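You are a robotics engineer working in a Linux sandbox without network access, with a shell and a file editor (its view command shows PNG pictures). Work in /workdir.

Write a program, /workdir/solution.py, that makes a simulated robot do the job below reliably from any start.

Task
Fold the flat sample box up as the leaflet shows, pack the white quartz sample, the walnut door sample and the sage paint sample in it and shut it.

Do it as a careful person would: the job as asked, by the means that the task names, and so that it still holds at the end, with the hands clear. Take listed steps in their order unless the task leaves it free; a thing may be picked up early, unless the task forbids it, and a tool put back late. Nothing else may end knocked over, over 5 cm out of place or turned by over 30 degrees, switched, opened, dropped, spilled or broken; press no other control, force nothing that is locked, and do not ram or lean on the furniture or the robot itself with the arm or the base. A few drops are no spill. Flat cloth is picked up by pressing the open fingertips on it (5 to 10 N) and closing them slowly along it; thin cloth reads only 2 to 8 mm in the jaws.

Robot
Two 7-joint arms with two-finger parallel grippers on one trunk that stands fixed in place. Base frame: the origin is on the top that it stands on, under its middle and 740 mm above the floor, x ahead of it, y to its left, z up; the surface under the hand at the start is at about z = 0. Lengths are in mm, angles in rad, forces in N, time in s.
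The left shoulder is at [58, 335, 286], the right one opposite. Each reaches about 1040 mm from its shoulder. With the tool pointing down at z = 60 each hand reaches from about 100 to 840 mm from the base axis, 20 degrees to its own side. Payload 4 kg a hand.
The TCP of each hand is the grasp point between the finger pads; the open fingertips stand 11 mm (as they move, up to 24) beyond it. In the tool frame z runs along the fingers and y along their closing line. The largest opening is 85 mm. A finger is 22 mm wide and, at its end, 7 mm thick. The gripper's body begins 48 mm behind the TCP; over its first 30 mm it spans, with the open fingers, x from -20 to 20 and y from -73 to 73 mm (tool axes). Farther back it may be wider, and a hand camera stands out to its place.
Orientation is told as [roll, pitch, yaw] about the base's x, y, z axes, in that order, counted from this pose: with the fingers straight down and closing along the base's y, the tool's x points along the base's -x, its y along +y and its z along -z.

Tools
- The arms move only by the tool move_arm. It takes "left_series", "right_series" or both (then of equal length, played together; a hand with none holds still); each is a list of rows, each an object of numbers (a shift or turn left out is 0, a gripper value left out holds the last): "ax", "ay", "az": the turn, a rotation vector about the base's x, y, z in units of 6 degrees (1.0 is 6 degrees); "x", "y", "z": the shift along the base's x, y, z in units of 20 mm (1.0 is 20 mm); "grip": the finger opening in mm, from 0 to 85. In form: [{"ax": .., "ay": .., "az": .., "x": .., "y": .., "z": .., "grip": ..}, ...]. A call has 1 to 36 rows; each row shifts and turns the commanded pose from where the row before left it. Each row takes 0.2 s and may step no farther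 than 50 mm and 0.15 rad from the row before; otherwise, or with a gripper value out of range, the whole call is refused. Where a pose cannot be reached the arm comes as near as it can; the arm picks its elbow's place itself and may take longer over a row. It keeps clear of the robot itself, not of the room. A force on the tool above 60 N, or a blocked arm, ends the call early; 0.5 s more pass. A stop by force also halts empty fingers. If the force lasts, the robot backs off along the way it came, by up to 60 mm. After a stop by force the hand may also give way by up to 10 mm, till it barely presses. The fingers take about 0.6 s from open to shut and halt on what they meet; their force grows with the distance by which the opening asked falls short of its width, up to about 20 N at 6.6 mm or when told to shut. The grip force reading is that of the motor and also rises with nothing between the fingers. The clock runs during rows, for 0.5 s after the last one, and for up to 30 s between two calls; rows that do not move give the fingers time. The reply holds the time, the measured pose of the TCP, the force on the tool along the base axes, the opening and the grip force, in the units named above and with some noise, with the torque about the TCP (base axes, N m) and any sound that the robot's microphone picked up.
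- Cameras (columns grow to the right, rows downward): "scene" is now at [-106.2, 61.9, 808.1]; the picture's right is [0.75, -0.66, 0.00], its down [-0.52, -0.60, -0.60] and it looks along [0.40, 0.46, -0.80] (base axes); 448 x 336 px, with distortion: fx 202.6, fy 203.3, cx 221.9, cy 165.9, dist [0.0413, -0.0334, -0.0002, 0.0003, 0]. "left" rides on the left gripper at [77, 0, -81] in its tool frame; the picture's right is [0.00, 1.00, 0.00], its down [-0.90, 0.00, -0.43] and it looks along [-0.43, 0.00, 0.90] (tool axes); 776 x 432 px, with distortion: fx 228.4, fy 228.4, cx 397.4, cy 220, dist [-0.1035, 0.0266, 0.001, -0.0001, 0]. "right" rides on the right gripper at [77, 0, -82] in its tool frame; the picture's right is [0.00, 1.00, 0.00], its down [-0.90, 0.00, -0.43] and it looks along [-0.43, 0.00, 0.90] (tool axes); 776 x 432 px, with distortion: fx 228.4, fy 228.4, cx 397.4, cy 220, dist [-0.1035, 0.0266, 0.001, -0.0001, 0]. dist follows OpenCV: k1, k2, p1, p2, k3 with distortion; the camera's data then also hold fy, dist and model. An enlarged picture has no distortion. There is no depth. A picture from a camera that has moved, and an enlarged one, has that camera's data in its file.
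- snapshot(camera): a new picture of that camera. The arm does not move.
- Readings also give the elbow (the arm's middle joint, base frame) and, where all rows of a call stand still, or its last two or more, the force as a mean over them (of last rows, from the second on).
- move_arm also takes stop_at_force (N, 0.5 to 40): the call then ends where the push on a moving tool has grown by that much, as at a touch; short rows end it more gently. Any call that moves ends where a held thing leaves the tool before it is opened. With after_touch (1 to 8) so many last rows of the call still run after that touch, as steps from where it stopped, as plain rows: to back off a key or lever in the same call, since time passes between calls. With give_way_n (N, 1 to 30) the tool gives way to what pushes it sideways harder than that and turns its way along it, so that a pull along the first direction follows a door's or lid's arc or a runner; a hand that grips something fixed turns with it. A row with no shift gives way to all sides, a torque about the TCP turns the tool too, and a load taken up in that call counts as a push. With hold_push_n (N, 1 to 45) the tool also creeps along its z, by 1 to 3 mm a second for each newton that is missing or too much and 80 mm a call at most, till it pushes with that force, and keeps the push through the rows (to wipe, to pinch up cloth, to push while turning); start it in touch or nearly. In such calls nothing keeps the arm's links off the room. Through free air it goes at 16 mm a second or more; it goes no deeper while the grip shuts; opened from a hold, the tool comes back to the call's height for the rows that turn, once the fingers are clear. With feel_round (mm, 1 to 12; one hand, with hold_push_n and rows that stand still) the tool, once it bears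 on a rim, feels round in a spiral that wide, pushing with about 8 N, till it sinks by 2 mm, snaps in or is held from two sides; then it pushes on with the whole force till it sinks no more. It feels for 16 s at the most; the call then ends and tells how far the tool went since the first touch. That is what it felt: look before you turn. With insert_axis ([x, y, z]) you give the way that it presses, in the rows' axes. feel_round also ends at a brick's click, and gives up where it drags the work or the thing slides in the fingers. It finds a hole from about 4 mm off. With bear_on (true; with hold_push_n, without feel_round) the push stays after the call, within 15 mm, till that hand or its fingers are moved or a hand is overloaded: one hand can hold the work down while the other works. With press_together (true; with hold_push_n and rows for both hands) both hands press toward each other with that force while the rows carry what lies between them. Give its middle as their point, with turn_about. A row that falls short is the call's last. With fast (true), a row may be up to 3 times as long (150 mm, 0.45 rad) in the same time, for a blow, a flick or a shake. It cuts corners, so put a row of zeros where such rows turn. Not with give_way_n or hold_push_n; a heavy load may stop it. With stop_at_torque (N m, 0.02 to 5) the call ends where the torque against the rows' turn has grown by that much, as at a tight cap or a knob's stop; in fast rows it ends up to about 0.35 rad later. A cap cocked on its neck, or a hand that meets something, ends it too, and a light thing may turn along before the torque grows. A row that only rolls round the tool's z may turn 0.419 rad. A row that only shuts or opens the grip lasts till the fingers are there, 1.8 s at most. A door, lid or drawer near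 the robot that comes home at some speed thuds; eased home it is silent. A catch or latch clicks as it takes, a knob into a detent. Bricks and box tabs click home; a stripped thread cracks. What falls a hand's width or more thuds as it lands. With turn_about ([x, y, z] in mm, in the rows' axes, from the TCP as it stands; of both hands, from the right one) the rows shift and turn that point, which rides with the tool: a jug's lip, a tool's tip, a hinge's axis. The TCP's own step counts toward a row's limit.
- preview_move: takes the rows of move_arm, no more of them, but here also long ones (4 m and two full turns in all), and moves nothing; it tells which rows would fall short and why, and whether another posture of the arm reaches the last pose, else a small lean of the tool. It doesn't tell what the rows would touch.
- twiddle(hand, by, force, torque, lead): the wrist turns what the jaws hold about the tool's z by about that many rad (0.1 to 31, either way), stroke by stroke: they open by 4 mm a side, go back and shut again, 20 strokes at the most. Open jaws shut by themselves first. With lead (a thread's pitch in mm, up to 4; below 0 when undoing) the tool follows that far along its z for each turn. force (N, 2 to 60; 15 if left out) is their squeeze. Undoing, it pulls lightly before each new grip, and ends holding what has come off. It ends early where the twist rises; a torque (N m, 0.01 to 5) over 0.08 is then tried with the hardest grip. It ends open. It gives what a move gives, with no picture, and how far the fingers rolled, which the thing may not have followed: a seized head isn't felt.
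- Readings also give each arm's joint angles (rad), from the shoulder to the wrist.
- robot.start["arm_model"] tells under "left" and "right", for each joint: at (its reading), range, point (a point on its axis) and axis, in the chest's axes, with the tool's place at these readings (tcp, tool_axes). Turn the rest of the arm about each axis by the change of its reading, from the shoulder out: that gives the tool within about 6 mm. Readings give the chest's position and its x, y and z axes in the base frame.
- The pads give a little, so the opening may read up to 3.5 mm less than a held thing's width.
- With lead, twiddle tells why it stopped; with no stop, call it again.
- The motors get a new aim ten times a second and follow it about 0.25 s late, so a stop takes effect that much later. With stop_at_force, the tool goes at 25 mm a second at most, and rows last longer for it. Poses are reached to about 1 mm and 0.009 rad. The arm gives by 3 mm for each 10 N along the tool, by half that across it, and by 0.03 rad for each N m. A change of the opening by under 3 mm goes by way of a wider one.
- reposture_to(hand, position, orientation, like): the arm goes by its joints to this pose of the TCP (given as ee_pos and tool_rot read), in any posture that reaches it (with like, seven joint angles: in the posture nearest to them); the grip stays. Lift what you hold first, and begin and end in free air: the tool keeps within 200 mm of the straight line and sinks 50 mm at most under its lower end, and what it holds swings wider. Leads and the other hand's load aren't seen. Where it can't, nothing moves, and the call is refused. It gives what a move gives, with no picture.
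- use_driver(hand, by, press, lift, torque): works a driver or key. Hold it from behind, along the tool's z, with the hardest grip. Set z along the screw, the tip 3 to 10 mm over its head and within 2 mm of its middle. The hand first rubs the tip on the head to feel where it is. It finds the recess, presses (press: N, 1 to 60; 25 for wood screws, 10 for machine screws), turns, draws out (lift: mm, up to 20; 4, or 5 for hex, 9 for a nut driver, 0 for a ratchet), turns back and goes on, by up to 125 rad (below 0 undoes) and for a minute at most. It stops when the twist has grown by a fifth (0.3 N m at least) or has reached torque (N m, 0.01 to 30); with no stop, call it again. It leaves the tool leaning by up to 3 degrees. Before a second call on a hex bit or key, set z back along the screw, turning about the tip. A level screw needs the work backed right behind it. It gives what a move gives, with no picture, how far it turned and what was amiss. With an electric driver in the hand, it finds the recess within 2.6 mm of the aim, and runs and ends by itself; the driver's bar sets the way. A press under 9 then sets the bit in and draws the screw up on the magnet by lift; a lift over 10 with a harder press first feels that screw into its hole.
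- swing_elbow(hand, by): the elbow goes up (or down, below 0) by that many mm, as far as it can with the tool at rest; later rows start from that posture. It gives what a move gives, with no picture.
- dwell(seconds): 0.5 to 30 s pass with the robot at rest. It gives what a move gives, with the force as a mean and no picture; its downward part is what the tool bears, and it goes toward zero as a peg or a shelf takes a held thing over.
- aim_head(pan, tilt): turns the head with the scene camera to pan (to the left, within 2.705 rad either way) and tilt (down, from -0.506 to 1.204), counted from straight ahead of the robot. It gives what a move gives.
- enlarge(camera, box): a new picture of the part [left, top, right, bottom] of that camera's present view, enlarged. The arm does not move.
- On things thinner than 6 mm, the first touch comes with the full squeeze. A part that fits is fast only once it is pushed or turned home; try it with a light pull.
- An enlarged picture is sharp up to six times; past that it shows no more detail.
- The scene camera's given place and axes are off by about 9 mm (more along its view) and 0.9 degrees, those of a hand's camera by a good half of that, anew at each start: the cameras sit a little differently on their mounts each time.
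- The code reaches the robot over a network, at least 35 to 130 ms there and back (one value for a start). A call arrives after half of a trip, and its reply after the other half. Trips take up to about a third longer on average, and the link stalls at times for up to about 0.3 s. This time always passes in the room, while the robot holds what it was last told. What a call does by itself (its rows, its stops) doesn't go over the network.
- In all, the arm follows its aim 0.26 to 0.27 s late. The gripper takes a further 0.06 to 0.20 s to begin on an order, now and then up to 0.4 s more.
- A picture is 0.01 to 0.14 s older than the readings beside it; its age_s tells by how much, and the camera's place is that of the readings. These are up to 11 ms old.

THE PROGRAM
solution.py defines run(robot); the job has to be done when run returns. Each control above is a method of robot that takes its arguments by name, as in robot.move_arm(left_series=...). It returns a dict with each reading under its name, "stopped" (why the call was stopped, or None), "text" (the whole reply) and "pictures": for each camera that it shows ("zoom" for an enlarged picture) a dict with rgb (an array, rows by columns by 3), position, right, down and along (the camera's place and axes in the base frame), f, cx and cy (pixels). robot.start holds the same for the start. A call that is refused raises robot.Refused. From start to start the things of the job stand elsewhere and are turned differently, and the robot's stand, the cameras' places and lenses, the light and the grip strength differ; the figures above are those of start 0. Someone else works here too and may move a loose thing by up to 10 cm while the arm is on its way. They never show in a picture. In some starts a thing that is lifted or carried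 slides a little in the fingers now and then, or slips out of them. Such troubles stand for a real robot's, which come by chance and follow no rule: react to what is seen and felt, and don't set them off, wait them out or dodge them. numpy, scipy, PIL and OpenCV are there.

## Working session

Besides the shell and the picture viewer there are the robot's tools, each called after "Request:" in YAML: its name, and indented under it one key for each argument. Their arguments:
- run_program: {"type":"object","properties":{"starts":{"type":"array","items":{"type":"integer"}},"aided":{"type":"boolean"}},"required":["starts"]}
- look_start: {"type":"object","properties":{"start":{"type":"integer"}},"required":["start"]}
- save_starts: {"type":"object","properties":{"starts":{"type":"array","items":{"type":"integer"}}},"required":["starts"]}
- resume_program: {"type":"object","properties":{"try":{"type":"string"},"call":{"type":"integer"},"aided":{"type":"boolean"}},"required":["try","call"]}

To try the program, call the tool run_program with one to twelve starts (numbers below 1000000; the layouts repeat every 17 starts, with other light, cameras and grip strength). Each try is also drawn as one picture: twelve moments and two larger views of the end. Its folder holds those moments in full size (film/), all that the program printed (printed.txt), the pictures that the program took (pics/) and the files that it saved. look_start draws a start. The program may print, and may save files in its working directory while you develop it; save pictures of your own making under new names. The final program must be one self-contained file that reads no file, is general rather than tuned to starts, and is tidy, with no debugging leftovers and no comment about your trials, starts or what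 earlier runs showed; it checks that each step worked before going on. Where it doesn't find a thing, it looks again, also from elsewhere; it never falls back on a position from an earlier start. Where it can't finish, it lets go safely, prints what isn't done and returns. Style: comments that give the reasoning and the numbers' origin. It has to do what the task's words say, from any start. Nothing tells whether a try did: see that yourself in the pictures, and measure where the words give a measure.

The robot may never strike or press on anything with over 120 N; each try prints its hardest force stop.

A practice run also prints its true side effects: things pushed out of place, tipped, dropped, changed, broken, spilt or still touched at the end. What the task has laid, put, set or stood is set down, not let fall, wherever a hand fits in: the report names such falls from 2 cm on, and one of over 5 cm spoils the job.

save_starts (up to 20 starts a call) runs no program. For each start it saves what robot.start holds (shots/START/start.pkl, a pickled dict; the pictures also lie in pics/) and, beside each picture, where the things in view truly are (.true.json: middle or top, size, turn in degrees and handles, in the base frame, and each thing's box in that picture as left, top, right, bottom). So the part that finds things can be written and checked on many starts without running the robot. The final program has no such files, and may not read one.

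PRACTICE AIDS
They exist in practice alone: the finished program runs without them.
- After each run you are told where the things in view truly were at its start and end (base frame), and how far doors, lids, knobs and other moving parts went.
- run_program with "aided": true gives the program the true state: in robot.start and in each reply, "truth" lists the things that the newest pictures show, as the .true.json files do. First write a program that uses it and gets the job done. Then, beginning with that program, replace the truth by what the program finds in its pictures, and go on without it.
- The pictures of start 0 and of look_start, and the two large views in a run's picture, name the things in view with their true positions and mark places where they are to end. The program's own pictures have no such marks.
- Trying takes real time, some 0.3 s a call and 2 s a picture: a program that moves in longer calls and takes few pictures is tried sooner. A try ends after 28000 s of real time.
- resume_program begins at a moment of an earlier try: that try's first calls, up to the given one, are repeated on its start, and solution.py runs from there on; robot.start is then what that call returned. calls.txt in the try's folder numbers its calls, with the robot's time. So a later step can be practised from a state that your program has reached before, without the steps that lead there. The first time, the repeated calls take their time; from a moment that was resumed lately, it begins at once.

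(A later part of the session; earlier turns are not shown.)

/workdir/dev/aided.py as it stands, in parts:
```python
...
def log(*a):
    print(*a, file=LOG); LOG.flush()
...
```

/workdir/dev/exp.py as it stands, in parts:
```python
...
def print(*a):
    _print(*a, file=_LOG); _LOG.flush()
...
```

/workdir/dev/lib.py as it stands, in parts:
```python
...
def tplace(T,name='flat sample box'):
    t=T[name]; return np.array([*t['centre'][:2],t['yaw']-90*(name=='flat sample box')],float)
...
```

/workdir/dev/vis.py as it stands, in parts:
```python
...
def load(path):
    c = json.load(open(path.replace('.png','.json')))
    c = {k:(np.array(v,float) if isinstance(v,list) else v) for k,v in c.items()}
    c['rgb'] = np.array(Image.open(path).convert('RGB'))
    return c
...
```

```bash
cd /workdir; cat dev/src/55_view.py
```

```text
# --------------------------------------------------------------------------- pictures

GRID = 4  # pixels between the rays that tell what hides what


class Prisms:
    """Convex outlines with a thickness: the box's panels, the leaflet's sheet."""

    def __init__(self, outlines, thickness, spacing):
        self.planes = np.tile([0.0, 0, 0, 1], (len(outlines), max(map(len, outlines)) + 2, 1))
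        rows = []
        for part, corners in enumerate(outlines):
            self.planes[part, :2] = [(0, 0, 1, thickness), (0, 0, -1, 0)]
            corners = corners * [1, 1, 0]
            for k, (a, b) in enumerate(zip(corners, np.roll(corners, -1, 0))):
                rim = unit(np.cross(b - a, UP))
                rim *= np.sign(rim @ (a - corners.mean(0)))
                self.planes[part, k + 2] = *rim, rim @ a
                count = int(np.linalg.norm(b - a) / spacing)
                rows += [(part, a + (b - a) * (i + 0.5) / count + (face > 0) * thickness * UP, rim, face * UP)
                         for i in range(count) for face in (-1, 1)]
        # Points along the edges, with the normals of the two faces that meet there.
        self.part, self.point, self.rim, self.face = (np.array(column) for column in zip(*rows))

    def depth(self, frames, origin, rays):
        """How far each ray goes before it meets a prism."""
        normals = self.planes[..., :3] @ np.swapaxes(frames[0], 1, 2)
        ahead = self.planes[..., 3] + np.einsum("npi,ni->np", normals, frames[1] - origin)
        facing = np.einsum("npi,ki->pnk", normals, rays, optimize=True)
        reach = ahead.T[..., None] / np.where(facing == 0, 1e-9, facing)
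        enter = np.where(facing < 0, reach, 0).max(0)
        return np.where(enter < np.where(facing >= 0, reach, 1e6).min(0), enter, np.inf).min(0)

    def contours(self, frames, origin):
        """The edges that stand out against something farther off, seen from `origin`.

        For points along them: the prism, the point, the way across the edge to the outside, and
        whether no other prism is behind.
        """
        R = frames[0][self.part]
        point, rim, face = (np.einsum("kij,kj->ki", R, v) for v in (self.point, self.rim, self.face))
        point += frames[1][self.part]
        ray = unit(point - origin)
        across = np.cross(np.cross(rim, face), ray)
        keep = ((rim * ray).sum(1) * (face * ray).sum(1) < 0) & (np.linalg.norm(across, axis=1) > 0.3)
        across = unit(across * np.sign((across * (rim + face)).sum(1))[:, None])
        part, point, across = self.part[keep], point[keep], across[keep]
        beside = point + 1.2 * across - origin
        behind = self.depth(frames, origin, unit(beside))
        keep = behind > np.linalg.norm(beside, axis=1) + 8
        part, point, across, behind = part[keep], point[keep], across[keep], behind[keep]
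        farther = self.depth(frames, origin, unit(point + 5 * across - origin))
        return part, point, across, np.isinf(behind) & np.isinf(farther)


def sphere_depth(centres, radii, origin, rays):
    """How far each ray goes before it meets a sphere, leaving out those round its origin."""
    centres = np.float32(centres - origin)
    squared = (centres ** 2).sum(1) - np.float32(radii) ** 2
    ahead = centres[squared > 200] @ np.float32(rays.T)
    chord = ahead ** 2 - squared[squared > 200, None]
    return np.where((chord > 0) & (ahead > 0), ahead - np.sqrt(np.abs(chord)), np.inf).min(0, initial=np.inf)


def ramp(values, middle, width):
    return np.clip((values - middle) / width, -1, 1)


class View:
    """One picture, with its camera's place and what is known to stand in its way."""

    def __init__(self, camera, picture, mount, spheres):
        self.camera, self.mount = camera, mount  # the mount's error: a shift and a turn
        self.position = np.array(picture["position"], float)
        self.given = Rotation.from_matrix(np.column_stack(
            [picture[axis] for axis in ("right", "down", "along")])).as_matrix()
        self.focal = np.array([picture["f"], picture.get("fy", picture["f"])], float)
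        self.centre = np.array([picture["cx"], picture["cy"]], float)
        self.lens = np.array(picture.get("dist", np.zeros(5)), float)
        self.log = np.log(cv2.GaussianBlur(np.float32(picture["rgb"]), (0, 0), 0.7) + 4)
        self.size = np.array(self.log.shape[1::-1])
        pixels = np.stack(np.meshgrid(*(np.arange(0.0, n, GRID) for n in self.size)), -1)
        self.shape = pixels.shape[:2]
        self.own_rays = self.rays_through(pixels)
        self.widest = float((self.own_rays[:, 2] ** -2).max() - 1)
        self.robot = sphere_depth(*spheres, self.origin, self.rays)
        self.free = self.bare = self.tones = self.likenesses = None

    @property
    def origin(self):
        return self.position + self.given @ self.mount[:3]

    @property
    def axes(self):
        return self.given @ Rotation.from_rotvec(self.mount[3:]).as_matrix()

    @property
    def rays(self):
        return self.own_rays @ self.axes.T

    def rays_through(self, pixels):
        """The rays through pixels, in the camera's own axes."""
        matrix = np.column_stack([np.vstack([np.diag(self.focal), (0, 0)]), (*self.centre, 1)])
        flat = cv2.undistortPoints(np.float64(pixels).reshape(-1, 1, 2), matrix, self.lens)[:, 0]
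        return unit(np.column_stack([flat, np.ones(len(flat))]))

    def ground(self, pixels=None, height=0.0):
        """Where the rays, or those through these pixels, come down to a height."""
        rays = self.rays if pixels is None else self.rays_through(pixels) @ self.axes.T
        return self.origin + rays * ((self.origin[2] - height) / np.maximum(-rays[:, 2:], 1e-3))

    def prepare(self, depth, table, grey):
        """Notes how far each ray gets, and which end on the table, whose colour is `grey`.

        If `table` is None, the thing to be seen stands out against anything, as against the table.
        """
        depth = np.minimum(depth, self.robot).reshape(self.shape)
        self.free = ndimage.minimum_filter(np.float32(np.minimum(depth, 1e4)), 3)
        self.bare = np.float32(self.free > 0 if table is None
                               else (self.free == 1e4) & table.reshape(self.shape))
        self.tones, self.likenesses = tones(self.log) - np.float32(grey), {}

    def project(self, points):
        """Pixels of points; far outside the picture for those behind the camera."""
        x, y, z = np.moveaxis(np.float32(points - self.origin) @ np.float32(self.axes), -1, 0)
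        x, y = x / np.maximum(z, 1), y / np.maximum(z, 1)
        r = np.minimum(x * x + y * y, self.widest)
        k1, k2, p1, p2, k3 = self.lens.tolist()
        radial = 1 + r * (k1 + r * (k2 + r * k3))
        bent = np.stack([x * radial + 2 * p1 * x * y + p2 * (r + 2 * x * x),
                         y * radial + 2 * p2 * x * y + p1 * (r + 2 * y * y)], -1)
        return np.where(((z > 1) & (r < self.widest))[..., None],
                        bent * np.float32(self.focal) + np.float32(self.centre), np.float32(-99))

    def sample(self, image, points, scale=1):
        """Values of an image at points of the room; zero outside the picture."""
        pixels = self.project(points).reshape(-1, 2) / np.float32(scale)
        padded = np.pad(pixels, ((0, -len(pixels) % 1024 or 1024), (0, 0))).reshape(-1, 1024, 2)
        values = cv2.remap(image, padded, None, cv2.INTER_LINEAR)
        return values.reshape(-1, *image.shape[2:])[:len(pixels)].reshape(points.shape[:-1] + image.shape[2:])

    def free_depth(self, points):
        """How far the sight is free toward each point; nought near the picture's border."""
        pixels = np.round(self.project(points) / GRID).astype(int)
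        within = ((pixels > 0) & (pixels < np.array(self.shape[::-1]) - 1)).all(-1)
        pixels[~within] = 0
        return np.where(within, self.free[pixels[..., 1], pixels[..., 0]], 0)

    def sees(self, points):
        return self.free_depth(points) > np.linalg.norm(points - self.origin, axis=-1)

    def contours(self, prisms, frames):
        """Those of the prisms' contours that are in sight; the last tells if the table is behind."""
        part, point, across, alone = prisms.contours(frames, self.origin)
        keep = self.sees(point + 3 * across) & self.sees(point - 3 * across)
        bare = alone & (self.sample(self.bare, point + 4 * across, GRID) > 0.9)
        return part[keep], point[keep], across[keep], bare[keep]

    def likeness(self, kind):
        """For each pixel, from -1 to 1, whether it has the colour of that kind of thing.

        Against the table's grey, the tones (warmth, redness, lightness) are about: card (0.44, 0, 0),
        paper (0.12, 0, 0.34), quartz (0, 0, 0.45), walnut (0.38, 0.2, -0.2), sage (-0.1, -0.32, -0.2).
        Shadows on the table go down to a lightness of -0.35; the grey carpet below has -0.6.
        """
        if kind in self.likenesses:
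            return self.likenesses[kind]
        warmth, redness, light = np.moveaxis(self.tones, -1, 0)
        tests = {"card": lambda: (ramp(warmth, 0.23, 0.2), ramp(-redness, -0.14, 0.03)),
                 "paper": lambda: (ramp(light + warmth, 0.24, 0.15), ramp(-warmth, -0.3, 0.05)),
                 "table": lambda: (ramp(-np.abs(warmth + 0.03), -0.2, 0.05), ramp(light, -0.42, 0.08),
                                   ramp(-np.abs(redness), -0.15, 0.05)),
                 "white": lambda: (light / 0.22 - np.maximum(warmth - 0.15, 0) / 0.08,),
                 "walnut": lambda: (ramp(redness, 0.1, 0.06), ramp(warmth, 0.15, 0.1)),
                 "sage": lambda: (ramp(-redness, 0.14, 0.09), ramp(-warmth, -0.2, 0.1))}
        return self.likenesses.setdefault(kind, np.min(tests[kind](), 0))

    def evidence(self, kind):
        """The likeness, but nought where something else is known to be in the way."""
        hidden = cv2.resize(np.float32(self.free < 1e4), None, fx=GRID, fy=GRID)
        return self.likeness(kind) * (hidden[:self.size[1], :self.size[0]] < 0.5)

    def edge_profiles(self, likeness, contours, reach):
        """Across each contour point: offsets (mm), and how much of an edge is there (0 to 1).

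        Against the table it is the drop in likeness, elsewhere any step in colour.
        """
        _, point, across, bare = contours
        pixel = np.linalg.norm(point - self.origin, axis=1) / self.focal[0]
        step = np.maximum(0.6 * pixel, 0.45)
        count = int(np.ceil(np.median(reach / step))) + 4 if len(step) else 5
        offsets = step[:, None] * np.arange(-count, count + 1)
        points = point[:, None] + offsets[..., None] * across[:, None]
        kernel = np.array([1, 1.5, 1.2, 0, -1.2, -1.5, -1]) / 3.7
        drop = ndimage.correlate1d(self.sample(likeness, points), kernel, 1) / 1.3
        change = ndimage.correlate1d(self.sample(self.log, points), kernel, 1)
        strength = np.where(bare[:, None], drop, 1.3 * np.tanh(np.linalg.norm(change, axis=-1) / 0.5))
        return offsets[:, 3:-3], (strength * ndimage.minimum_filter1d(self.sees(points), 7, 1))[:, 3:-3]

    def find_edges(self, likeness, contours, reach):
        """For each contour point the offset (mm) of the best edge nearby, and its strength."""
        offsets, strength = self.edge_profiles(likeness, contours, reach)
        rows, inner = np.arange(len(offsets)), slice(1, -1)
        peaks = (strength[:, inner] >= strength[:, :-2]) & (strength[:, inner] > strength[:, 2:])
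        rated = strength[:, inner] * peaks * (1 - 0.4 * (offsets[:, inner] / offsets[:, -1:]) ** 2)
        best = rated.argmax(1) + 1
        before, at, after_ = (strength[rows, best + k] for k in (-1, 0, 1))
        share = 0.5 * (before - after_) / np.minimum(before - 2 * at + after_, -1e-6)
        return (offsets[rows, best] + np.clip(share, -0.5, 0.5) * (offsets[:, 1] - offsets[:, 0]),
                at * peaks[rows, best - 1])


def tones(log):
    """Warmth, redness and lightness from the logarithms of red, green and blue."""
    return log @ np.float32([[1, 0, -1], [1.2, -2, 0.8], [1 / 3] * 3]).T


def lattice(centre, reach, step):
    """Places round a place: within (x, y, yaw) of it, so far apart."""
    axes = [np.arange(-int(r / s), int(r / s) + 1) * s for r, s in zip(reach, step)]
    return centre + np.stack(np.meshgrid(*axes, indexing="ij"), -1).reshape(-1, 3)


def probe(view, image, points, weights, places):
    """A weighted sum of an image's values at points of a thing, for each place where it might be."""
    parts = np.array_split(places, len(places) * len(points) // 50000 + 1)
    return np.concatenate([view.sample(image, on_places(points, part)) @ weights for part in parts])


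def best_apart(places, scores, count):
    """The best places, leaving out near neighbours of better ones."""
    scores, found = scores.astype(float), []
    for _ in range(count):
        found.append(places[scores.argmax()])
        apart = places - found[-1]
        scores[np.hypot(np.hypot(*apart[:, :2].T), 3 * wrap(apart[:, 2])) < 45] = -np.inf
    return found


class Thing:
    """Prisms in a place on the table, which can be fitted to pictures."""

    def __init__(self, prisms, kind, own_frames, place, angles):
        self.prisms, self.kind, self.own_frames = prisms, kind, own_frames
        self.place, self.angles = np.array(place, float), dict(angles)

    def changed(self, place=None, angles=()):
        return Thing(self.prisms, self.kind, self.own_frames,
                     self.place if place is None else place, {**self.angles, **dict(angles)})

    def frames(self):
        R, t = (np.array(a) for a in zip(*self.own_frames(self.angles).values()))
        turned, shift = placed(self.place)
        return turned @ R, t @ turned.T + shift

    def depth(self, view):
        return self.prisms.depth(self.frames(), view.origin, view.rays)

    def sweep(self, views, places, gap, overhead=False):
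        """For each place, how much more of the thing's colour is just inside its outline than
        just outside: the sum over some 50 pairs of probes, `gap` mm from it, in each picture."""
        frames, (R, t), total = self.frames(), placed(self.place), np.zeros(len(places))
        for view in views:
            _, point, across, alone = self.prisms.contours(frames, t + 3000 * UP if overhead else view.origin)
            pairs = np.flatnonzero(alone)[::int(alone.sum() / 50) + 1]
            probes = np.vstack([point[pairs] + s * gap * across[pairs] for s in (-1, 1)])
            if len(pairs):
                total += probe(view, view.evidence(self.kind), (probes - t) @ R,
                               np.repeat([1, -1], len(pairs)), places)
        return total

    def search(self, views, places, overhead=False):
        """Goes to the best of these places, which may be 20 mm and 6 degrees apart."""
        found = []
        for rough in best_apart(places, self.sweep(views, places, 13, overhead), 6):
            near = lattice(rough, (20, 20, 6), (5, 5, 1.5))
            scores = self.changed(rough).sweep(views, near, 6)
            found.append((scores.max(), near[scores.argmax()]))
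        score, self.place = max(found, key=lambda pair: pair[0])
        return score

    def agreement(self, views, reach=0.8):
        """For each contour point in sight: its prism, whether the table is behind it, and how
        much of an edge the picture has within `reach` mm of it."""
        frames, found = self.frames(), []
        for view in views:
            contours = view.contours(self.prisms, frames)
            strength = view.edge_profiles(view.likeness(self.kind), contours, reach)[1].max(1)
            found.append((contours[0], contours[3], np.clip(strength, 0, 1)))
        return [np.concatenate(column) for column in zip(*found)]

    def tally(self, views, reach):
        """At how many points the pictures show its outline against the table, and at how many not."""
        _, bare, strength = self.agreement(views, reach)
        return (strength[bare] > 0.45).sum(), (strength[bare] <= 0.45).sum()

    def borne_out(self, views, reach=0.8):
        hits, misses = self.tally(views, reach)
        return hits / (hits + misses + 4)

    def turn_to_fit(self, views, options):
        """Takes that one of a row of hinge settings which the pictures bear out best; tells by how
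        many contour points it beats those that are not its near neighbours in the row.

        Where the pictures hardly tell them apart, it keeps near its present setting.
        """
        scores, changes = [], []
        for angles in options:
            _, bare, strength = self.changed(angles=angles).agreement(views, 1.8)
            scores.append(np.where(bare, 1.5 * (strength - 0.5), strength - 0.35).sum())
            changes.append(max(abs(angle - self.angles.get(name, 0)) for name, angle in angles.items()))
        best = int(np.argmax(scores - np.minimum(np.square(changes) / 36, 6)))
        self.angles.update(options[best])
        return scores[best] - np.max(scores, where=np.abs(np.arange(len(scores)) - best) > 3, initial=-99)

    def fit(self, views, doubts, reaches, cameras=(), skipped=()):
        """Moves the thing, and turns its hinges, till its contours lie on the pictures' edges.

        `doubts` says how far the place (mm) and each hinge (degrees) may be off. The mounts of
        `cameras` are corrected along with it. Tells how far each of these may then be off.
        """
        hinges = [name for name in doubts if name != "place"]
        spread = np.r_[doubts["place"] * np.array([1, 1, 0.3]), [doubts[name] for name in hinges],
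                       np.tile([6, 6, 6, 0.012, 0.012, 0.012], len(cameras))]
        mounts = {view.camera: view.mount for view in views}
        moved = np.concatenate([np.zeros(3 + len(hinges))] + [mounts[camera] for camera in cameras])
        for reach in reaches:
            J, offset, error = (np.concatenate(column) for column in zip(*(
                self.equations(view, reach, hinges, cameras, skipped) for view in views)))
            change = np.zeros(len(spread))
            for _ in range(4):
                # Neighbouring points err together, so each counts for a fifth.
                weight = 0.2 / error ** 2 / (1 + ((offset - J @ change) / np.maximum(error * 2, reach / 3)) ** 4)
                known = J.T @ (J * weight[:, None]) + np.diag(spread ** -2)
                change = np.linalg.solve(known, J.T @ (weight * offset) - moved / spread ** 2)
            moved += change
            self.place = self.place + change[:3]
            for name, by in zip(hinges, change[3:]):
                self.angles[name] = self.angles.get(name, 0.0) + by
            for camera, by in zip(cameras, change[3 + len(hinges):].reshape(-1, 6)):
                mounts[camera] += by
        left = np.sqrt(np.diag(np.linalg.inv(known)))
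        return dict(zip(hinges, left[3:]), place=np.linalg.norm(left[:3] * [1, 1, 2]) / 1.5)

    def equations(self, view, reach, hinges, cameras, skipped):
        """How each contour point moves across its edge with each unknown, how far it should, and
        how well that is known."""
        frames = self.frames()
        contours = view.contours(self.prisms, frames)
        offset, strength = view.find_edges(view.likeness(self.kind), contours, reach)
        keep = (strength > 0.45) & ~np.isin(contours[0], skipped)
        part, point, across, bare = (a[keep] for a in contours)

        def turning(axis, centre):
            return (np.cross(axis, point - centre) * across).sum(1)

        columns = [across[:, 0], across[:, 1], np.radians(turning(UP, self.place * [1, 1, 0]))]
        for name in hinges:
            R, t = (a[PANEL_NUMBER[name]] for a in frames)
            centre, _, axis = crease(name)
            columns.append(np.radians(turning(R @ axis, R @ centre + t)) * np.isin(part, riding_on(name)))
        for camera in cameras:
            columns += [-(across @ axis) * (camera == view.camera) for axis in view.axes.T]
            columns += [-turning(axis, view.origin) * (camera == view.camera) for axis in view.axes.T]
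        pixel = np.linalg.norm(point - view.origin, axis=1) / view.focal[0]
        return np.column_stack(columns), offset[keep], np.hypot(np.where(bare, 0.35, 1.4), 0.35 * pixel)
```

```bash
cd /workdir; cat dev/src/60_eyes.py; sed -n 20,60p dev/lib.py
```

```text
# --------------------------------------------------------------------------- what is where

def rectangle(x, y):
    return np.array([(-x, -y, 0), (x, -y, 0), (x, y, 0), (-x, y, 0)], float)


BOX_PRISMS = Prisms([outline(name) for name in PANELS], CARD, 6.0)
# The inner wall's two tabs stand out by 3 mm.
BOX_PRISMS.point[(BOX_PRISMS.point[:, 0] == INNER_END) & (np.abs(np.abs(BOX_PRISMS.point[:, 1]) - 50.5) < 16), 0] += 3
SAMPLE_PRISM = Prisms([rectangle(*SAMPLE_HALF[:2])], 2 * SAMPLE_HALF[2], 5.0)
SAMPLE_TOP = Prisms([rectangle(*SAMPLE_HALF[:2])], 0.2, 5.0)
# The leaflet, measured in pictures: a sheet that leans back by 30 degrees over a flat foot.
# Its frame: origin under the foot's middle, y to the back.
SHEET_PRISM = Prisms([rectangle(209.5, 152.5)], 2.0, 10.0)
SHEET_FRAME = turn(EX, 60.0), np.array([0.0, -20.0, 132.0])
FOOT_PRISM = Prisms([rectangle(210, 97)], 4.0, 50.0)
LEAFLET_SOLIDS = Solids([solid(SHEET_FRAME[1], (210, 153, 0), SHEET_FRAME[0], 4),
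                         solid((0, 0, 0), (210, 96, 0), rounding=4),
                         solid((0, 20, 80), (170, 0, 80), rounding=20)])


def lying(prisms, place, height=0.0, kind=None):
    return Thing(prisms, kind, lambda _: {0: (np.eye(3), height * UP)}, place, {})


def body_spheres():
    """The robot's fixed parts as strings of spheres."""
    centres, radii = [], []
    for middle, axes, half, rounding in ROBOT_BODY.items[:-1]:
        along = np.argmax(half)
        for t in np.linspace(-1, 1, int(half[along] / 12) + 2):
            centres.append(middle + t * half[along] * axes[:, along])
            radii.append(rounding + np.sort(half)[1])
    return np.array(centres), np.array(radii)


def best_rectangle(weights):
    """Rows and columns of the block round the middle of an array that has the greatest sum."""
    middle = len(weights) // 2
    bounds = [[middle - 8, middle + 8], [middle - 8, middle + 8]]
    for axis in (0, 1) * 4:
        low, high = bounds[1 - axis]
        running = np.r_[0, np.cumsum(np.moveaxis(weights, axis, 0)[:, low:high].sum(1))]
        bounds[axis] = [running[:middle].argmin(), middle + running[middle:].argmax()]
    return running[bounds[1][1]] - running[bounds[1][0]], bounds


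def sample_thing(name, place, floor):
    """What shows of a sample. On the table, the white one's flanks are as grey as the table."""
    kind = name.split()[0]
    if kind == "white" and not floor:
        return lying(SAMPLE_TOP, place, 2 * SAMPLE_HALF[2], kind)
    return lying(SAMPLE_PRISM, place, floor, kind)


class Eyes:
    """Finds the table, the leaflet, the box and the samples in pictures, and keeps track of them."""

    def __init__(self, hands):
        self.hands = hands
        self.mounts = {camera: np.zeros(6) for camera in CAMERAS}
        self.greys = {}  # the table's tones in each camera
        self.room = self.leaflet = self.box = None
        self.loose = {}  # the place of each sample that is not packed
        self.packed = {}  # the places of the others, in the box's frame
        self.heights = dict.fromkeys(BERTHS, 0.0)  # of each sample's underside

    @property
    def place(self):
        return self.box.place

    @property
    def angles(self):
        return self.box.angles

    @property
    def samples(self):
        return {**self.loose, **{name: outside(self.place, spot) for name, spot in self.packed.items()}}

    def sample_solids(self, but=None):
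        return Solids(sample_solid(spot) for name, spot in self.samples.items() if name != but)

    # ---- pictures

    def view(self, camera, reply=None):
        """The picture that a reply holds, or a new one."""
        reply = reply or self.hands.call("snapshot", camera=camera)
        centres, radii = [[part] for part in body_spheres()]
        for hand, arm in self.hands.arms.items():
            readings = reply if hand + "_ee_pos" in reply else self.hands.reply
            centres.append(arm.spheres(readings[hand + "_joint angles"], readings[hand + "_grip_width"]))
            radii.append(RADII)
        view = View(camera, reply["pictures"][camera], self.mounts[camera],
                    (np.vstack(centres), np.concatenate(radii)))
        self.prepare([view], "box")
        return view

    def head_views(self, pans):
        """Pictures of the table from the head, turned to these sides."""
        for pan in pans:
            self.hands.call("aim_head", pan=float(pan), tilt=1.1)
            yield self.view("scene")

    def lens(self, hand):
        """The place of a hand's camera in the tool's frame."""
        start = self.hands.robot.start
        P, R = tool_pose(start, hand)
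        return R.T @ (start["pictures"][hand]["position"] - P)

    def prepare(self, views, subject):
        """Readies pictures for a look at one thing: all the others are in its way."""
        things = {name: lying(SAMPLE_PRISM, spot, self.heights[name])
                  for name, spot in self.samples.items()}
        if self.leaflet:
            things.update(leaflet=self.leaflet, foot=lying(FOOT_PRISM, self.leaflet.place))
        if self.box:
            things["box"] = self.box
        for view in views:
            depths = {name: thing.depth(view) for name, thing in things.items()}
            ground = view.ground()
            # The robot stands on the table: till the edges are known, the grey round it counts.
            table = self.room.on_table(ground) > 0 if self.room else np.linalg.norm(ground, axis=1) < 450
            tone = tones(view.log[::GRID, ::GRID]).reshape(-1, 3)
            grey = (table & np.isinf(np.min([view.robot, *depths.values()], 0)) & (tone[:, 2] > 3.8)
                    & (np.abs(tone[:, 0]) < 0.22) & (np.abs(tone[:, 1]) < 0.16))
            if grey.sum() > 150:
                # Until the leaflet is found, its lighter and warmer paper is among these pixels.
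                self.greys[view.camera] = np.percentile(tone[grey], 50 if self.leaflet else 25, axis=0)
            others = [depth for name, depth in depths.items() if name != subject]
            view.prepare(np.min([view.robot, *others], 0), None if subject in BERTHS else table,
                         self.greys.get(view.camera, (0, 0, 4.9)))

    # ---- the first look round

    def find_leaflet(self, views):
        """The leaflet stands within reach, and faces the robot more than not."""
        places = lattice(np.zeros(3), (850, 850, 177), (20, 20, 6))
        back = (turn(UP, places[:, 2]) @ EY * places)[:, :2].sum(1)
        places = places[(back > 100) & (np.hypot(*places[:, :2].T) < 850)]
        leaflet = Thing(SHEET_PRISM, "paper", lambda _: {0: SHEET_FRAME}, np.zeros(3), {})
        self.prepare(views, "leaflet")
        leaflet.search(views, places, overhead=True)
        self.leaflet = leaflet

    def find_blank(self, views):
        places = lattice(np.zeros(3), (800, 800, 177), (20, 20, 6))
        box = Thing(BOX_PRISMS, "card", panel_frames, np.zeros(3), {})
        self.prepare(views, "box")
        box.search(views, places[self.room.on_table(places) > 30], overhead=True)
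        self.box = box

    def seek_box(self, views):
        """Looks for the box near where it was, and then as far off as it may have been moved."""
        self.prepare(views, "box")
        for reach in ((0, 0, 0), (120, 120, 36)):
            box = self.box.changed()
            box.search(views, lattice(box.place, reach, (20, 20, 6)))
            box.fit(views, {"place": 10}, (6, 4))
            if box.borne_out(views, 4) > 0.6:
                self.box = box
                return True
        return False

    def calibrate(self, close, far):
        """Fits the blank's place and the cameras' mounts to pictures taken from several sides;
        tells if they all agree then."""
        for reaches in ((10, 7, 5, 3), (3, 2, 1.5, 1.5)):
            self.prepare(close, "box")
            self.box.fit(close, {"place": 15}, reaches, HANDS)
        self.prepare(far, "box")
        self.box.fit(far, {"place": 0.1}, (20, 12, 8), ["scene"])
        return min(self.box.borne_out([view]) for view in close) > 0.7

    def follow_leaflet(self, views):
        self.prepare(views, "leaflet")
        self.leaflet.fit(views, {"place": 15}, (14, 8, 5, 3))
        return np.mean(self.leaflet.agreement(views, 3)[2] > 0.45) > 0.6

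    def find_room(self, views, spare):
        """The table is the rectangle round the robot that holds the most grey; a wall rises from
        the edge behind the leaflet. The furniture is taken as larger by `spare`."""
        cell, half = 8.0, 150
        points = np.stack([*np.mgrid[-half:half + 1, -half:half + 1] * cell,
                           np.zeros((2 * half + 1,) * 2)], -1)
        self.prepare(views, None)
        grey, brown = (sum(view.sample(view.evidence(kind), points) * 1200 * view.origin[2]
                           / ((points - view.origin) ** 2).sum(-1) for view in views)
                       for kind in ("table", "card"))
        weights = np.clip(grey, -1, 1) - 0.03  # what no picture shows is not counted on
        if not self.box:  # what is brown may then be the blank as well as a floor or a wall
            weights[brown > 0] = -0.25
        weights[(LEAFLET_SOLIDS.moved(*placed(self.leaflet.place)).distance(points) < 0)] = 0.5
        found = []
        for yaw in self.leaflet.place[2] + np.arange(-40, 40, 0.5):
            matrix = cv2.getRotationMatrix2D((half, half), -yaw, 1.0)
            found.append((*best_rectangle(cv2.warpAffine(np.float32(weights), matrix, weights.shape)), yaw))
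        _, bounds, yaw = max(found, key=lambda fit: fit[0])
        axes = turn(UP, yaw)
        edges = [(*sign * axes[:2, axis], sign * (bounds[axis][sign > 0] - half - 0.5) * cell)
                 for axis in (0, 1) for sign in (-1, 1)]
        wall = solid(axes[:, 1] * (edges[3][2] + 500), (3000, 500, 3000), axes, 4)
        furniture = Solids([wall]) + LEAFLET_SOLIDS.moved(*placed(self.leaflet.place))
        self.room = Room(Solids((c, A, h, r + spare) for c, A, h, r in furniture.items), edges)

    # ---- keeping track of the box

    def follow_box(self, views, worked=()):
        """Fits the box to new pictures; tells if they leave no doubt about it.

        `worked` holds a row of possible settings for each hinge that a stroke has turned. The
        other hinges only creep, and the box shifts by a few mm under a stroke.
        """
        self.prepare(views, "box")
        names = [name for options in worked for name in options[0]]
        skipped = [number for name in names for number in riding_on(name)]
        doubts = {"place": 6, **{name: 1.5 for name, angle in self.angles.items() if abs(angle) > 3}}
        box = self.box.changed()
        box.fit(views, doubts, (9, 6, 3), skipped=skipped)
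        margins = [box.turn_to_fit(views, options) for options in worked]
        doubts = box.fit(views, {**doubts, **dict.fromkeys(names, 4)}, (3, 2, 1.5))
        hits, misses = box.tally(views, 1.5)
        self.debug = margins, doubts, (hits, misses), box
        if misses > 0.7 * hits + 8:
            raise Moved("the box is not where it was")
        if hits < 1.5 * misses + 6:
            return False
        self.box = box
        return min(margins, default=9) > 4 and doubts["place"] < 1.2 and all(doubts[name] < 3 for name in names)

    # ---- the samples

    def likely_spots(self, name, views):
        """The places of patches with a sample's colour and about its size, the likeliest first."""
        kind, found = name.split()[0], []
        # How much lighter white is than the table depends on the shadows and on the exposure.
        for view, level in itertools.product(views, (0.0, 0.5, 1.0, 1.5) if kind == "white" else (0.0,)):
            mask = np.uint8(view.likeness(kind) > level)
            for border in cv2.findContours(mask, cv2.RETR_LIST, cv2.CHAIN_APPROX_NONE)[0]:
                if len(border) < 14:
                    continue
                corners = view.ground(border, SAMPLE_HALF[2] * (1 + (kind == "white")))
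                middle, sides, yaw = cv2.minAreaRect(np.float32(corners[:, :2]))
                spot = np.array([*middle, yaw + 90 * (sides[1] > sides[0])])
                misfit = np.abs(np.log((np.sort(sides)[::-1] + 1) / (2 * SAMPLE_HALF[:2]))).sum()
                if misfit < 0.9 and self.room.on_table(spot) > -20 and view.sees(np.array([*middle, 40.0])):
                    found.append((misfit + np.linalg.norm(corners[0] - view.origin) / 1000, spot))
        spots = []
        for _, spot in sorted(found, key=lambda entry: entry[0]):
            if all(np.linalg.norm((spot - other)[:2]) > 15 for other in spots):
                spots.append(spot)
        return spots[:8]

    def colour_share(self, name, view, spot):
        """How much of a sample's top has its colour, were it on this spot; None if it is not in
        good sight. A low camera sees too little of the top, and a far one sees it too coarsely."""
        face = lattice(np.zeros(3), (40, 16, 0), (10, 8, 1)) + (self.heights[name] + 21) * UP
        face = on_places(face, spot)
        ray, shown = face.mean(0) - view.origin, view.sees(face)
        if np.linalg.norm(ray) > min(-1.9 * ray[2], 650) or shown.mean() < 0.5:
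            return None
        return np.mean(view.sample(view.likeness(name.split()[0]), face[shown]) > 0)

    def fit_sample(self, name, view, spot):
        """Notes a sample's place if the picture shows its colour and its outline near this spot."""
        thing = sample_thing(name, spot, self.heights[name])
        if (self.colour_share(name, view, spot) is None
                or thing.fit([view], {"place": 10}, (12, 8, 5, 3, 2))["place"] > 2.5
                or thing.borne_out([view], 1.5) < 0.72
                or (self.colour_share(name, view, thing.place) or 0) < 0.6):
            return False
        yaw = self.loose.get(name, spot)[2]
        self.loose[name] = np.r_[thing.place[:2], yaw + wrap(thing.place[2] - yaw, 180)]
        return True

    def follow_sample(self, name, views):
        """Looks for a sample where it was, and then anywhere in these pictures; True if found."""
        def fits(spot):
            nearest = sorted(views, key=lambda view: np.linalg.norm(view.origin - spot * [1, 1, 0]))
            return any(self.fit_sample(name, view, spot) for view in nearest)

        self.prepare(views, name)
        return name in self.loose and fits(self.loose[name]) or any(map(fits, self.likely_spots(name, views)))

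    def is_gone(self, name, view):
        """Whether a picture clearly shows that a sample is not on its spot."""
        self.prepare([view], name)
        share = self.colour_share(name, view, self.loose[name])
        return share is not None and share < 0.4

    def least_seen(self, views):
        """The spots of the table that these pictures show worst, the nearest to the robot first."""
        spots = lattice(np.zeros(3), (1000, 1000, 0), (100, 100, 1))
        spots = spots[self.room.on_table(spots) > 0]
        spots = spots[(self.room.solids.distance(spots) > 20) & (np.linalg.norm(spots, axis=1) < 900)]
        near = np.min([np.where(view.sees(spots + 22 * UP), np.linalg.norm(spots - view.origin, axis=1), 2e3)
                       for view in views], 0)
        return spots[np.argsort(np.linalg.norm(spots, axis=1) / 3 - near)]
        while True:
            try: out.append(pickle.load(f))
            except Exception: break
    return out
class Stub: pass
def eyes_for(D):
    s=D[0]['reply']; h=Stub(); h.arms={x:Arm(s,x) for x in HANDS}; h.reply=s; h.robot=Stub(); h.robot.start=s; return Eyes(h)
def view_of(e,d):
    r=dict(d['reply']); r['pictures']={c:{**p,'rgb':cv2.imdecode(p['rgb'],1)} for c,p in r['pictures'].items()}
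    e.hands.reply=d['hands']; v=e.view(d['camera'],r); v.rgb=r['pictures'][d['camera']]['rgb']; return v
def tplace(T,name='flat sample box'):
    t=T[name]; return np.array([*t['centre'][:2],t['yaw']-90*(name=='flat sample box')],float)
def tangles(T): return {n:t['now'] for n,t in T.items() if 'now' in t}
def err(a,b,per=360): return np.r_[(a-b)[:2],wrap((a-b)[2],per)]
def overlay(v,thing,s=1,im=None):
    im=cv2.resize(v.rgb,None,fx=s,fy=s) if im is None else im
    part,point,across,bare=v.contours(thing.prisms,thing.frames())
    dots(im,v,point[bare],(255,0,0),s,1); dots(im,v,point[~bare],(0,0,255),s,1); return im
def surveyed(run,k,D=None):
    D=D or load(run,k); st=[d for d in D if d['tag']=='state'][0]; S=[d for d in D if d['tag']=='survey']; e=eyes_for(S); T=S[-1]['truth']
    for c in CAMERAS: e.mounts[c][:]=st['mounts'][c]
    e.leaflet=Thing(SHEET_PRISM,"paper",lambda _: {0: SHEET_FRAME},st['leaflet'],{}); e.box=Thing(BOX_PRISMS,"card",panel_frames,tplace(T),{})
    e.room=Room(LEAFLET_SOLIDS.moved(*placed(st['leaflet'])),st['edges']); e.greys=dict(st['greys'])
    return e,S,T
```

```bash
cd /workdir; cat > dev/lg.sh <<'EOF'
#!/bin/bash
# usage: lg.sh run start from to
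awk -v a=$3 -v b=$4 '{t=($1=="HEARD")?$2:$1} t+0>=a && t+0<=b' /workdir/runs/$1_start$2/log.txt | grep -v " lift [lr] " | sed -E 's/ oF=-?[01],-?[01],-?[01]( |$)/ /; s/; the commanded.*//; s/ \(the readings.*//' | cut -c1-190
EOF
chmod +x dev/lg.sh; dev/lg.sh 064 57 690 940
```

```text
  701 look 1 err [1.6 1.3 0.1]  box=316,409,-85t0
  709 bear l tip=-1,0,5 e=0,0,0 F=0,2,39 w=0 
  714 look 1 err [ 2.8 -0.6  0.2]  
  714 way right (0, 12, 1)
  717 bear l tip=-2,2,4 e=0,0,0 F=-7,-1,39 w=0 oF=0,1,2 
  723 edge r tip=214,0,1 e=0,0,0 F=1,0,0 w=36 oF=-7,0,42 
  730 changed r tip=211,-2,12 e=4,0,0 F=7,0,0 w=36 oF=-7,0,42 
  752 deepest r tip=118,0,94 e=-1,0,2 F=2,1,1 w=0 oF=-6,-1,42 fw=77 iw=7 wt=8
  754 look 2 err [2.3 2.  0.1] wt+4 rs+4 fw=35 iw=1 wt=1
  754 done r tip=223,-2,91 e=1,0,2 F=1,0,0 w=0 oF=-7,1,43 
  754 == roll front wall call 351 cpu 113
  754 score 61.2
  762 look 1 err [ 0.9  1.1 -0.1] wt+5 box=315,408,-85t0
  769 bear l tip=-49,43,2 e=0,0,0 F=-2,1,40 w=0 
  777 look 1 err [-0.8  2.1  0.3] wt+7 
  777 way right (0, 12, -1)
  786 rolled r tip=83,1,26 e=-1,1,7 F=4,1,7 w=32 oF=-2,1,40 fw=90 iw=72 lfe=90 wt=69
  791 settled r tip=84,0,5 e=-1,1,-1 F=-1,1,-2 w=32 oF=-2,2,40 fw=88 iw=80 wt=72
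  797 squeezed r tip=94,0,6 e=1,0,-1 F=4,0,0 w=9 oF=-2,1,40 fw=90 iw=111 rfe=90 wt=69
  800 look 1 err [2.4 1.7 0.1] wt+10 iw-8 fw=52 iw=63 lfe=89 ls=91 rfe=89 rs=91 wt=40
  800 done r tip=89,2,86 e=0,1,1 F=-1,-1,0 w=30 oF=-2,1,39 
  800 falls short
  800 score 46.4
  828 look 1 err [1.5 0.6 0.1] wt+10 iw-9 
  828 way right (0, 0, -1)
  836 rolled r tip=82,1,19 e=-1,1,2 F=4,0,4 w=31 oF=-2,1,40 fw=87 iw=90 lfe=90 rfe=90 wt=57
  837 settled r tip=82,0,6 e=0,0,0 F=0,1,2 w=30 oF=-2,0,39 fw=88 iw=96 wt=58
  843 squeezed r tip=92,0,6 e=-1,0,0 F=-3,0,-1 w=9 oF=-2,0,40 fw=90 iw=117 wt=63
  845 look 1 err [ 1.3 -0.3  0.2] wt+8 iw-7 fw=52 iw=69 lfe=89 rfe=89 wt=40
  845 done r tip=92,1,83 e=-1,0,0 F=1,-1,0 w=30 oF=-2,0,40 
  845 falls short
  845 score 43.1
  865 look 1 err [1.2 0.5 0.3] wt+8 iw-8 box=315,407,-85t0
  865 way right (0, 12, 1)
  872 rolled r tip=82,0,21 e=-1,0,2 F=0,0,3 w=30 oF=-1,-1,40 fw=87 iw=95 lfe=90 rfe=90 wt=53
  874 settled r tip=83,0,7 e=0,-1,0 F=-3,-1,2 w=30 oF=-1,1,41 fw=88 iw=100 wt=55
  880 squeezed r tip=92,0,8 e=-1,0,1 F=-8,1,-1 w=9 oF=-1,0,40 fw=90 iw=118 lid=-1 wt=61
  884 look 1 err [2.9 0.5 0.4] wt+12 iw-12 fw=52 iw=71 lfe=89 rfe=89 wt=40
  884 done r tip=92,-2,85 e=1,-1,0 F=1,1,0 w=30 oF=-1,0,40 
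  884 falls short
  884 score 39.7
  890 look 1 err [1.2 1.2 0. ] wt+14 iw-11 iw=70 lid=-0 box=314,407,-85t0
  899 bear l tip=0,1,7 e=0,0,0 F=0,0,39 w=0 
  911 look 1 err [0.2 2.1 0.4] wt+14 iw-13 
  911 way right (0, 24, -1)
  919 rolled r tip=83,1,21 e=0,1,1 F=2,0,3 w=31 oF=0,0,40 fw=87 iw=95 lfe=90 rfe=90 wt=54
  920 settled r tip=82,0,9 e=-1,0,1 F=1,0,4 w=31 oF=0,2,40 fw=89 iw=98
      HEARD 921 stopped in row 3 (right hand): the held thing left the tool
  926 squeezed r tip=93,0,8 e=0,0,-1 F=-3,0,1 w=9 oF=-1,0,40 fw=90 iw=118 wt=62
  930 look 1 err [1.5 1.7 0.4] wt+9 iw-7 fw=52 iw=71 lfe=89 rfe=89 wt=40
  930 done r tip=93,0,87 e=1,0,1 F=-1,0,1 w=30 oF=0,1,40 
  930 falls short
```

```bash
cd /workdir; dev/lg.sh 064 52 0 640
```

```text
    6 first [ 360.  -285.   -91.5] [ 125. -170.   87.] [444. 836. 100. 588.]
   42 close [ 114.4 -173.6   85.8]
   54 close [ 120.1 -165.8   86. ]
   77 close [ 127.3 -163.5   85.9]
  106 close [ 122.3 -171.4   86.1]
  116 close [ 117.6 -160.3   85.3]
  128 close [ 122.  -165.6   86. ]
  128 leaflet True [ 356.3 -284.   -91.9]
  128 white quartz sample [ 94.1 163.2 116.9] 6
  145 walnut door sample [  3.7 199.6  95.6] 7
  145 sage paint sample [273.2  30.2 117. ] 7
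  145 == crease right side call 69 cpu 36
  145 score -inf
  166 sample True [0.3 1.8 0.2] box=121,-169,86t0 WH=94,168,-63z10 WA=3,200,96z10 SA=273,34,117z10
  168 sample False [-0.6  0.1  0.1] 
  172 grasped l tip=212,-138,8 e=0,-1,0 F=0,0,0 w=48 
  178 down l tip=440,-274,11 e=0,0,0 F=1,1,1 w=48 SA=425,251,117z10
  181 laid [-0.4  0.3  0.2] False 
  194 look 1 err [ 0.8 -1.  -0.2]  
  201 bear r tip=50,-46,5 e=0,0,0 F=2,0,39 w=0 bw=0 fw=0 lfe=0 rfe=0
  225 look 1 err [-0.   0.9  0.1]  
  225 way left (0, 0, 1)
  228 bear r tip=51,-48,5 e=0,0,0 F=0,-6,42 w=0 
  234 edge l tip=0,152,0 e=0,0,0 F=1,1,0 w=0 oF=1,-6,41 rs=0
      HEARD 250 stopped in row 23 (right hand): the force on the tool passed its limit at 60 N
  250 TROUBLE the left hand was stopped: stopped in row 23 (right hand): the force on the tool passed its limit at 60 N
  250 trouble l tip=-3,117,30 e=0,0,0 F=1,-1,1 w=0 
  250 trouble r tip=58,-50,5 e=6,-2,0 F=-1,0,1 w=0 
  253 contradicted (np.int64(5), np.int64(87))
  272 look 1 err [0.3 2.1 0.2] rs-17 
  272 score -inf
  288 look 2 err [ 3.1 19.4 -0.7] rs-17 
  296 bear r tip=-50,-45,5 e=0,0,0 F=-1,0,40 w=0 
  316 contradicted (np.int64(0), np.int64(39))
  331 look 1 err [ 1.1  2.8 -0.8] rs-17 
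  331 TROUBLE the box has been moved 
  331 trouble l tip=-4,175,306 e=-1,1,0 F=0,0,0 w=0 
  331 trouble r tip=-61,-33,193 e=0,0,0 F=0,0,-1 w=85 
  383 look 4 err [ 0.4  0.2 -0. ]  
  383 score -inf
  391 look 1 err [ 0.5 -0.3 -0.2]  
  399 bear r tip=50,-46,7 e=0,0,0 F=0,-2,38 w=0 
  408 look 2 err [-0.6 -0.9 -0.2]  
  408 way left (50, -12, 1)
  411 bear r tip=51,-45,7 e=0,0,0 F=0,-9,40 w=0 
      HEARD 420 stopped in row 25 (left hand): the arm was blocked
  420 TROUBLE the left hand was stopped: stopped in row 25 (left hand): the arm was blocked
  420 trouble l tip=50,142,35 e=0,0,0 F=0,2,0 w=0 oF=0,-1,4 
  420 trouble r tip=51,-46,8 e=0,-1,1 F=0,-1,4 w=0 oF=0,2,0 
  436 look 3 err [-0.1  1.1 -0.2] rfe+5 
  436 score -inf
  451 look 1 err [ 0.4 -0.4 -0.4] rfe+4 
  458 bear r tip=50,-45,5 e=0,0,0 F=0,0,41 w=0 
  470 look 1 err [ 0.5  1.  -0.3] rfe+4 
  470 way left (0, 12, 1)
  473 bear r tip=50,-47,5 e=0,0,0 F=2,-8,39 w=0 
  481 deepest l tip=-2,71,22 e=-2,3,10 F=3,5,18 w=0 oF=0,-13,37 lbe=0 rbe=-16 rfe=-16 rs=143 box=190,-139,-258t0
  486 creased l tip=-2,71,12 e=0,0,0 F=-5,1,22 w=0 oF=0,-12,38 rbe=-75 rfe=-75 rs=160 box=189,-139,-258t0
  501 look 3 err [ 0.3  0.8 -0.1] rbe+5 rbe=-36 rfe=-34 rs=108
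  501 done l tip=43,107,218 e=0,0,0 F=0,0,0 w=85 oF=0,-11,37 
  501 == crease left side call 249 cpu 78
  501 score -inf
  507 slide [ 188.1 -138.9  101.9] [348.1 301.1 251.9] 65 1
  538 sample True [-0.4  2.6 -0.2] rbe=-30 rs=99 box=191,-139,-259t0
  540 sample False [ 0.1 -0.4  0.1] 
  544 grasped r tip=317,29,5 e=0,-1,0 F=-2,1,2 w=48 WH=94,167,-63z10
  562 down r tip=-511,-186,8 e=0,0,0 F=1,1,-2 w=48 llw=1 lid=0 rs=94 box=190,-135,-269t0 WH=474,-599,-63z13
  565 laid [1.1 3.2 0.1] False WH=471,-597,-63z13
  577 sample True [-0.7  1.4 -0.1] rfe=-33 rs=89
  578 sample False [ 0.2 -0.2  0.1] 
  583 grasped l tip=332,-310,7 e=0,1,2 F=0,0,1 w=48 SA=423,251,117z10
  598 down l tip=-61,256,6 e=0,0,0 F=0,1,0 w=48 rbe=-26 SA=-50,-252,-63z10
  600 laid [ 3.  -0.7  0.1] False SA=-50,-251,-63z10
  611 contradicted (np.int64(16), np.int64(56))
  637 look 1 err [-0.9 -0.3 -0.4]  WH=439,-581,-57z13
  637 TROUBLE the box has been moved 
  637 trouble l tip=-53,-23,204 e=0,0,0 F=0,0,1 w=85 
  637 trouble r tip=-466,-280,314 e=1,0,-1 F=1,1,0 w=72 
  637 score -inf
  637 slide [ 190.3 -135.9   90.6] [330.3 284.1 263.1] 66 1
END 1514.6 
```

View /workdir/runs/064_start52/film.png

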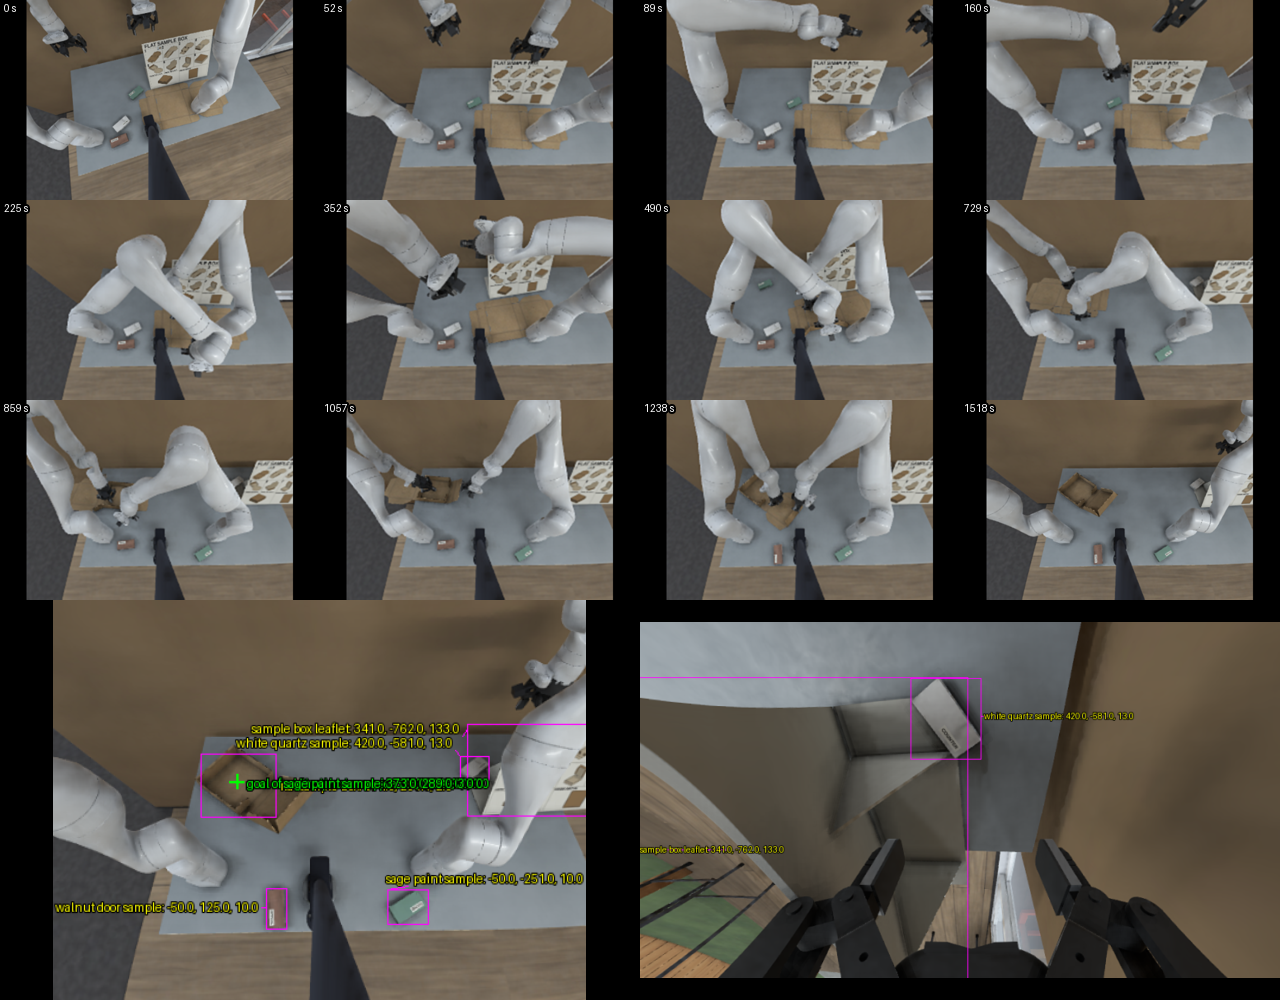

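```bash
cd /workdir; cat > /tmp/a.py <<'EOF'
from dev.lib import *
D=load('064',52); last=None
for d in D:
    T=d['truth']
    if 'sample box leaflet' in T:
        now=(T['sample box leaflet']['centre'][:2],T['sample box leaflet']['yaw'],tplace(T).round().tolist() if 'flat sample box' in T else None)
        if now!=last: print(d['time'],d['tag'],now)
        last=now
    if d['time']>660: break
EOF
dev/py /tmp/a.py; grep -n "" runs/064_start52/calls.txt | awk -F: '$1>=262 && $1<=272' | cut -c1-200; dev/lg.sh 064 61 545 580;  dev/lg.sh 064 61 895 915
```

```text
0.0 view ([359.0, -283.0], -92.0, [121.0, -169.0, 86.0])
249.6 TROUBLE ([359.0, -283.0], -92.0, [161.0, -148.0, -261.0])
271.9 view ([436.0, -266.0], -81.0, [161.0, -148.0, -261.0])
419.5 TROUBLE ([436.0, -266.0], -81.0, [185.0, -139.0, -259.0])
423.6 view ([446.0, -265.0], -82.0, [185.0, -139.0, -259.0])
488.4 view ([446.0, -265.0], -82.0, [189.0, -139.0, -258.0])
500.7 view ([452.0, -263.0], -82.0, [189.0, -139.0, -258.0])
538.0 view ([453.0, -263.0], -82.0, [191.0, -139.0, -259.0])
564.8 view ([367.0, -764.0], -95.0, [190.0, -135.0, -269.0])
624.5 view ([352.0, -758.0], -90.0, [190.0, -135.0, -269.0])
262:262 539.6 s snapshot
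263:263 540.7 s move_arm
264:264 542.5 s move_arm
265:265 544.2 s move_arm
266:266 552.0 s move_arm
267:267 559.7 s move_arm
268:268 560.7 s move_arm
269:269 562.3 s move_arm
270:270 563.5 s move_arm
271:271 564.8 s move_arm
272:272 564.9 s snapshot
  552 bear r tip=0,-1,9 e=0,0,0 F=-1,-3,25 w=0 
  559 look 1 err [ 7.3 -0.9 -0.8] lfe+6 rfe+4 
  559 way left (0, -24, 1)
  569 rolled l tip=81,0,21 e=-2,0,1 F=-3,0,3 w=30 oF=0,-1,25 fw=90 iw=55 lfe=90 wt=98
  573 settled l tip=81,-1,9 e=-9,-3,6 F=-14,-2,20 w=32 oF=1,-1,25 fw=89 iw=62 wt=97 box=292,379,4t0
      HEARD 574 stopped in row 1 (right hand): the force on the tool passed its limit at 60 N
  574 TROUBLE the left hand was stopped: stopped in row 1 (right hand): the force on the tool passed its limit at 60 N
  574 trouble l tip=79,0,10 e=0,0,0 F=1,0,6 w=15 
  574 trouble r tip=-6,0,10 e=0,0,1 F=0,-1,1 w=0 oF=1,0,6 
  579 look 1 err [ 4.4 -0.1 -0.5] fw+6 lfe+6 rfe+5 fw=51 iw=56 lfe=89 lid=0 rfe=89 wt=56
  579 score 41.5
  896 look 1 err [ 1.1  1.1 -0.4]  wt=91 box=221,206,-118t0
  904 bear r tip=1,0,2 e=0,0,0 F=-1,0,38 w=0 
  909 look 1 err [ 0.6  1.1 -0.3]  
  909 way left ('right', -10, -1)
      HEARD 913 stopped in row 1 (right hand): the force on the tool passed its limit at 60 N
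  913 TROUBLE the left hand was stopped: stopped in row 1 (right hand): the force on the tool passed its limit at 60 N
  913 trouble l tip=-238,84,14 e=0,0,0 F=-1,-1,0 w=3 oF=2,-1,3 
  913 trouble r tip=2,0,3 e=1,0,1 F=2,-1,3 w=0 
```

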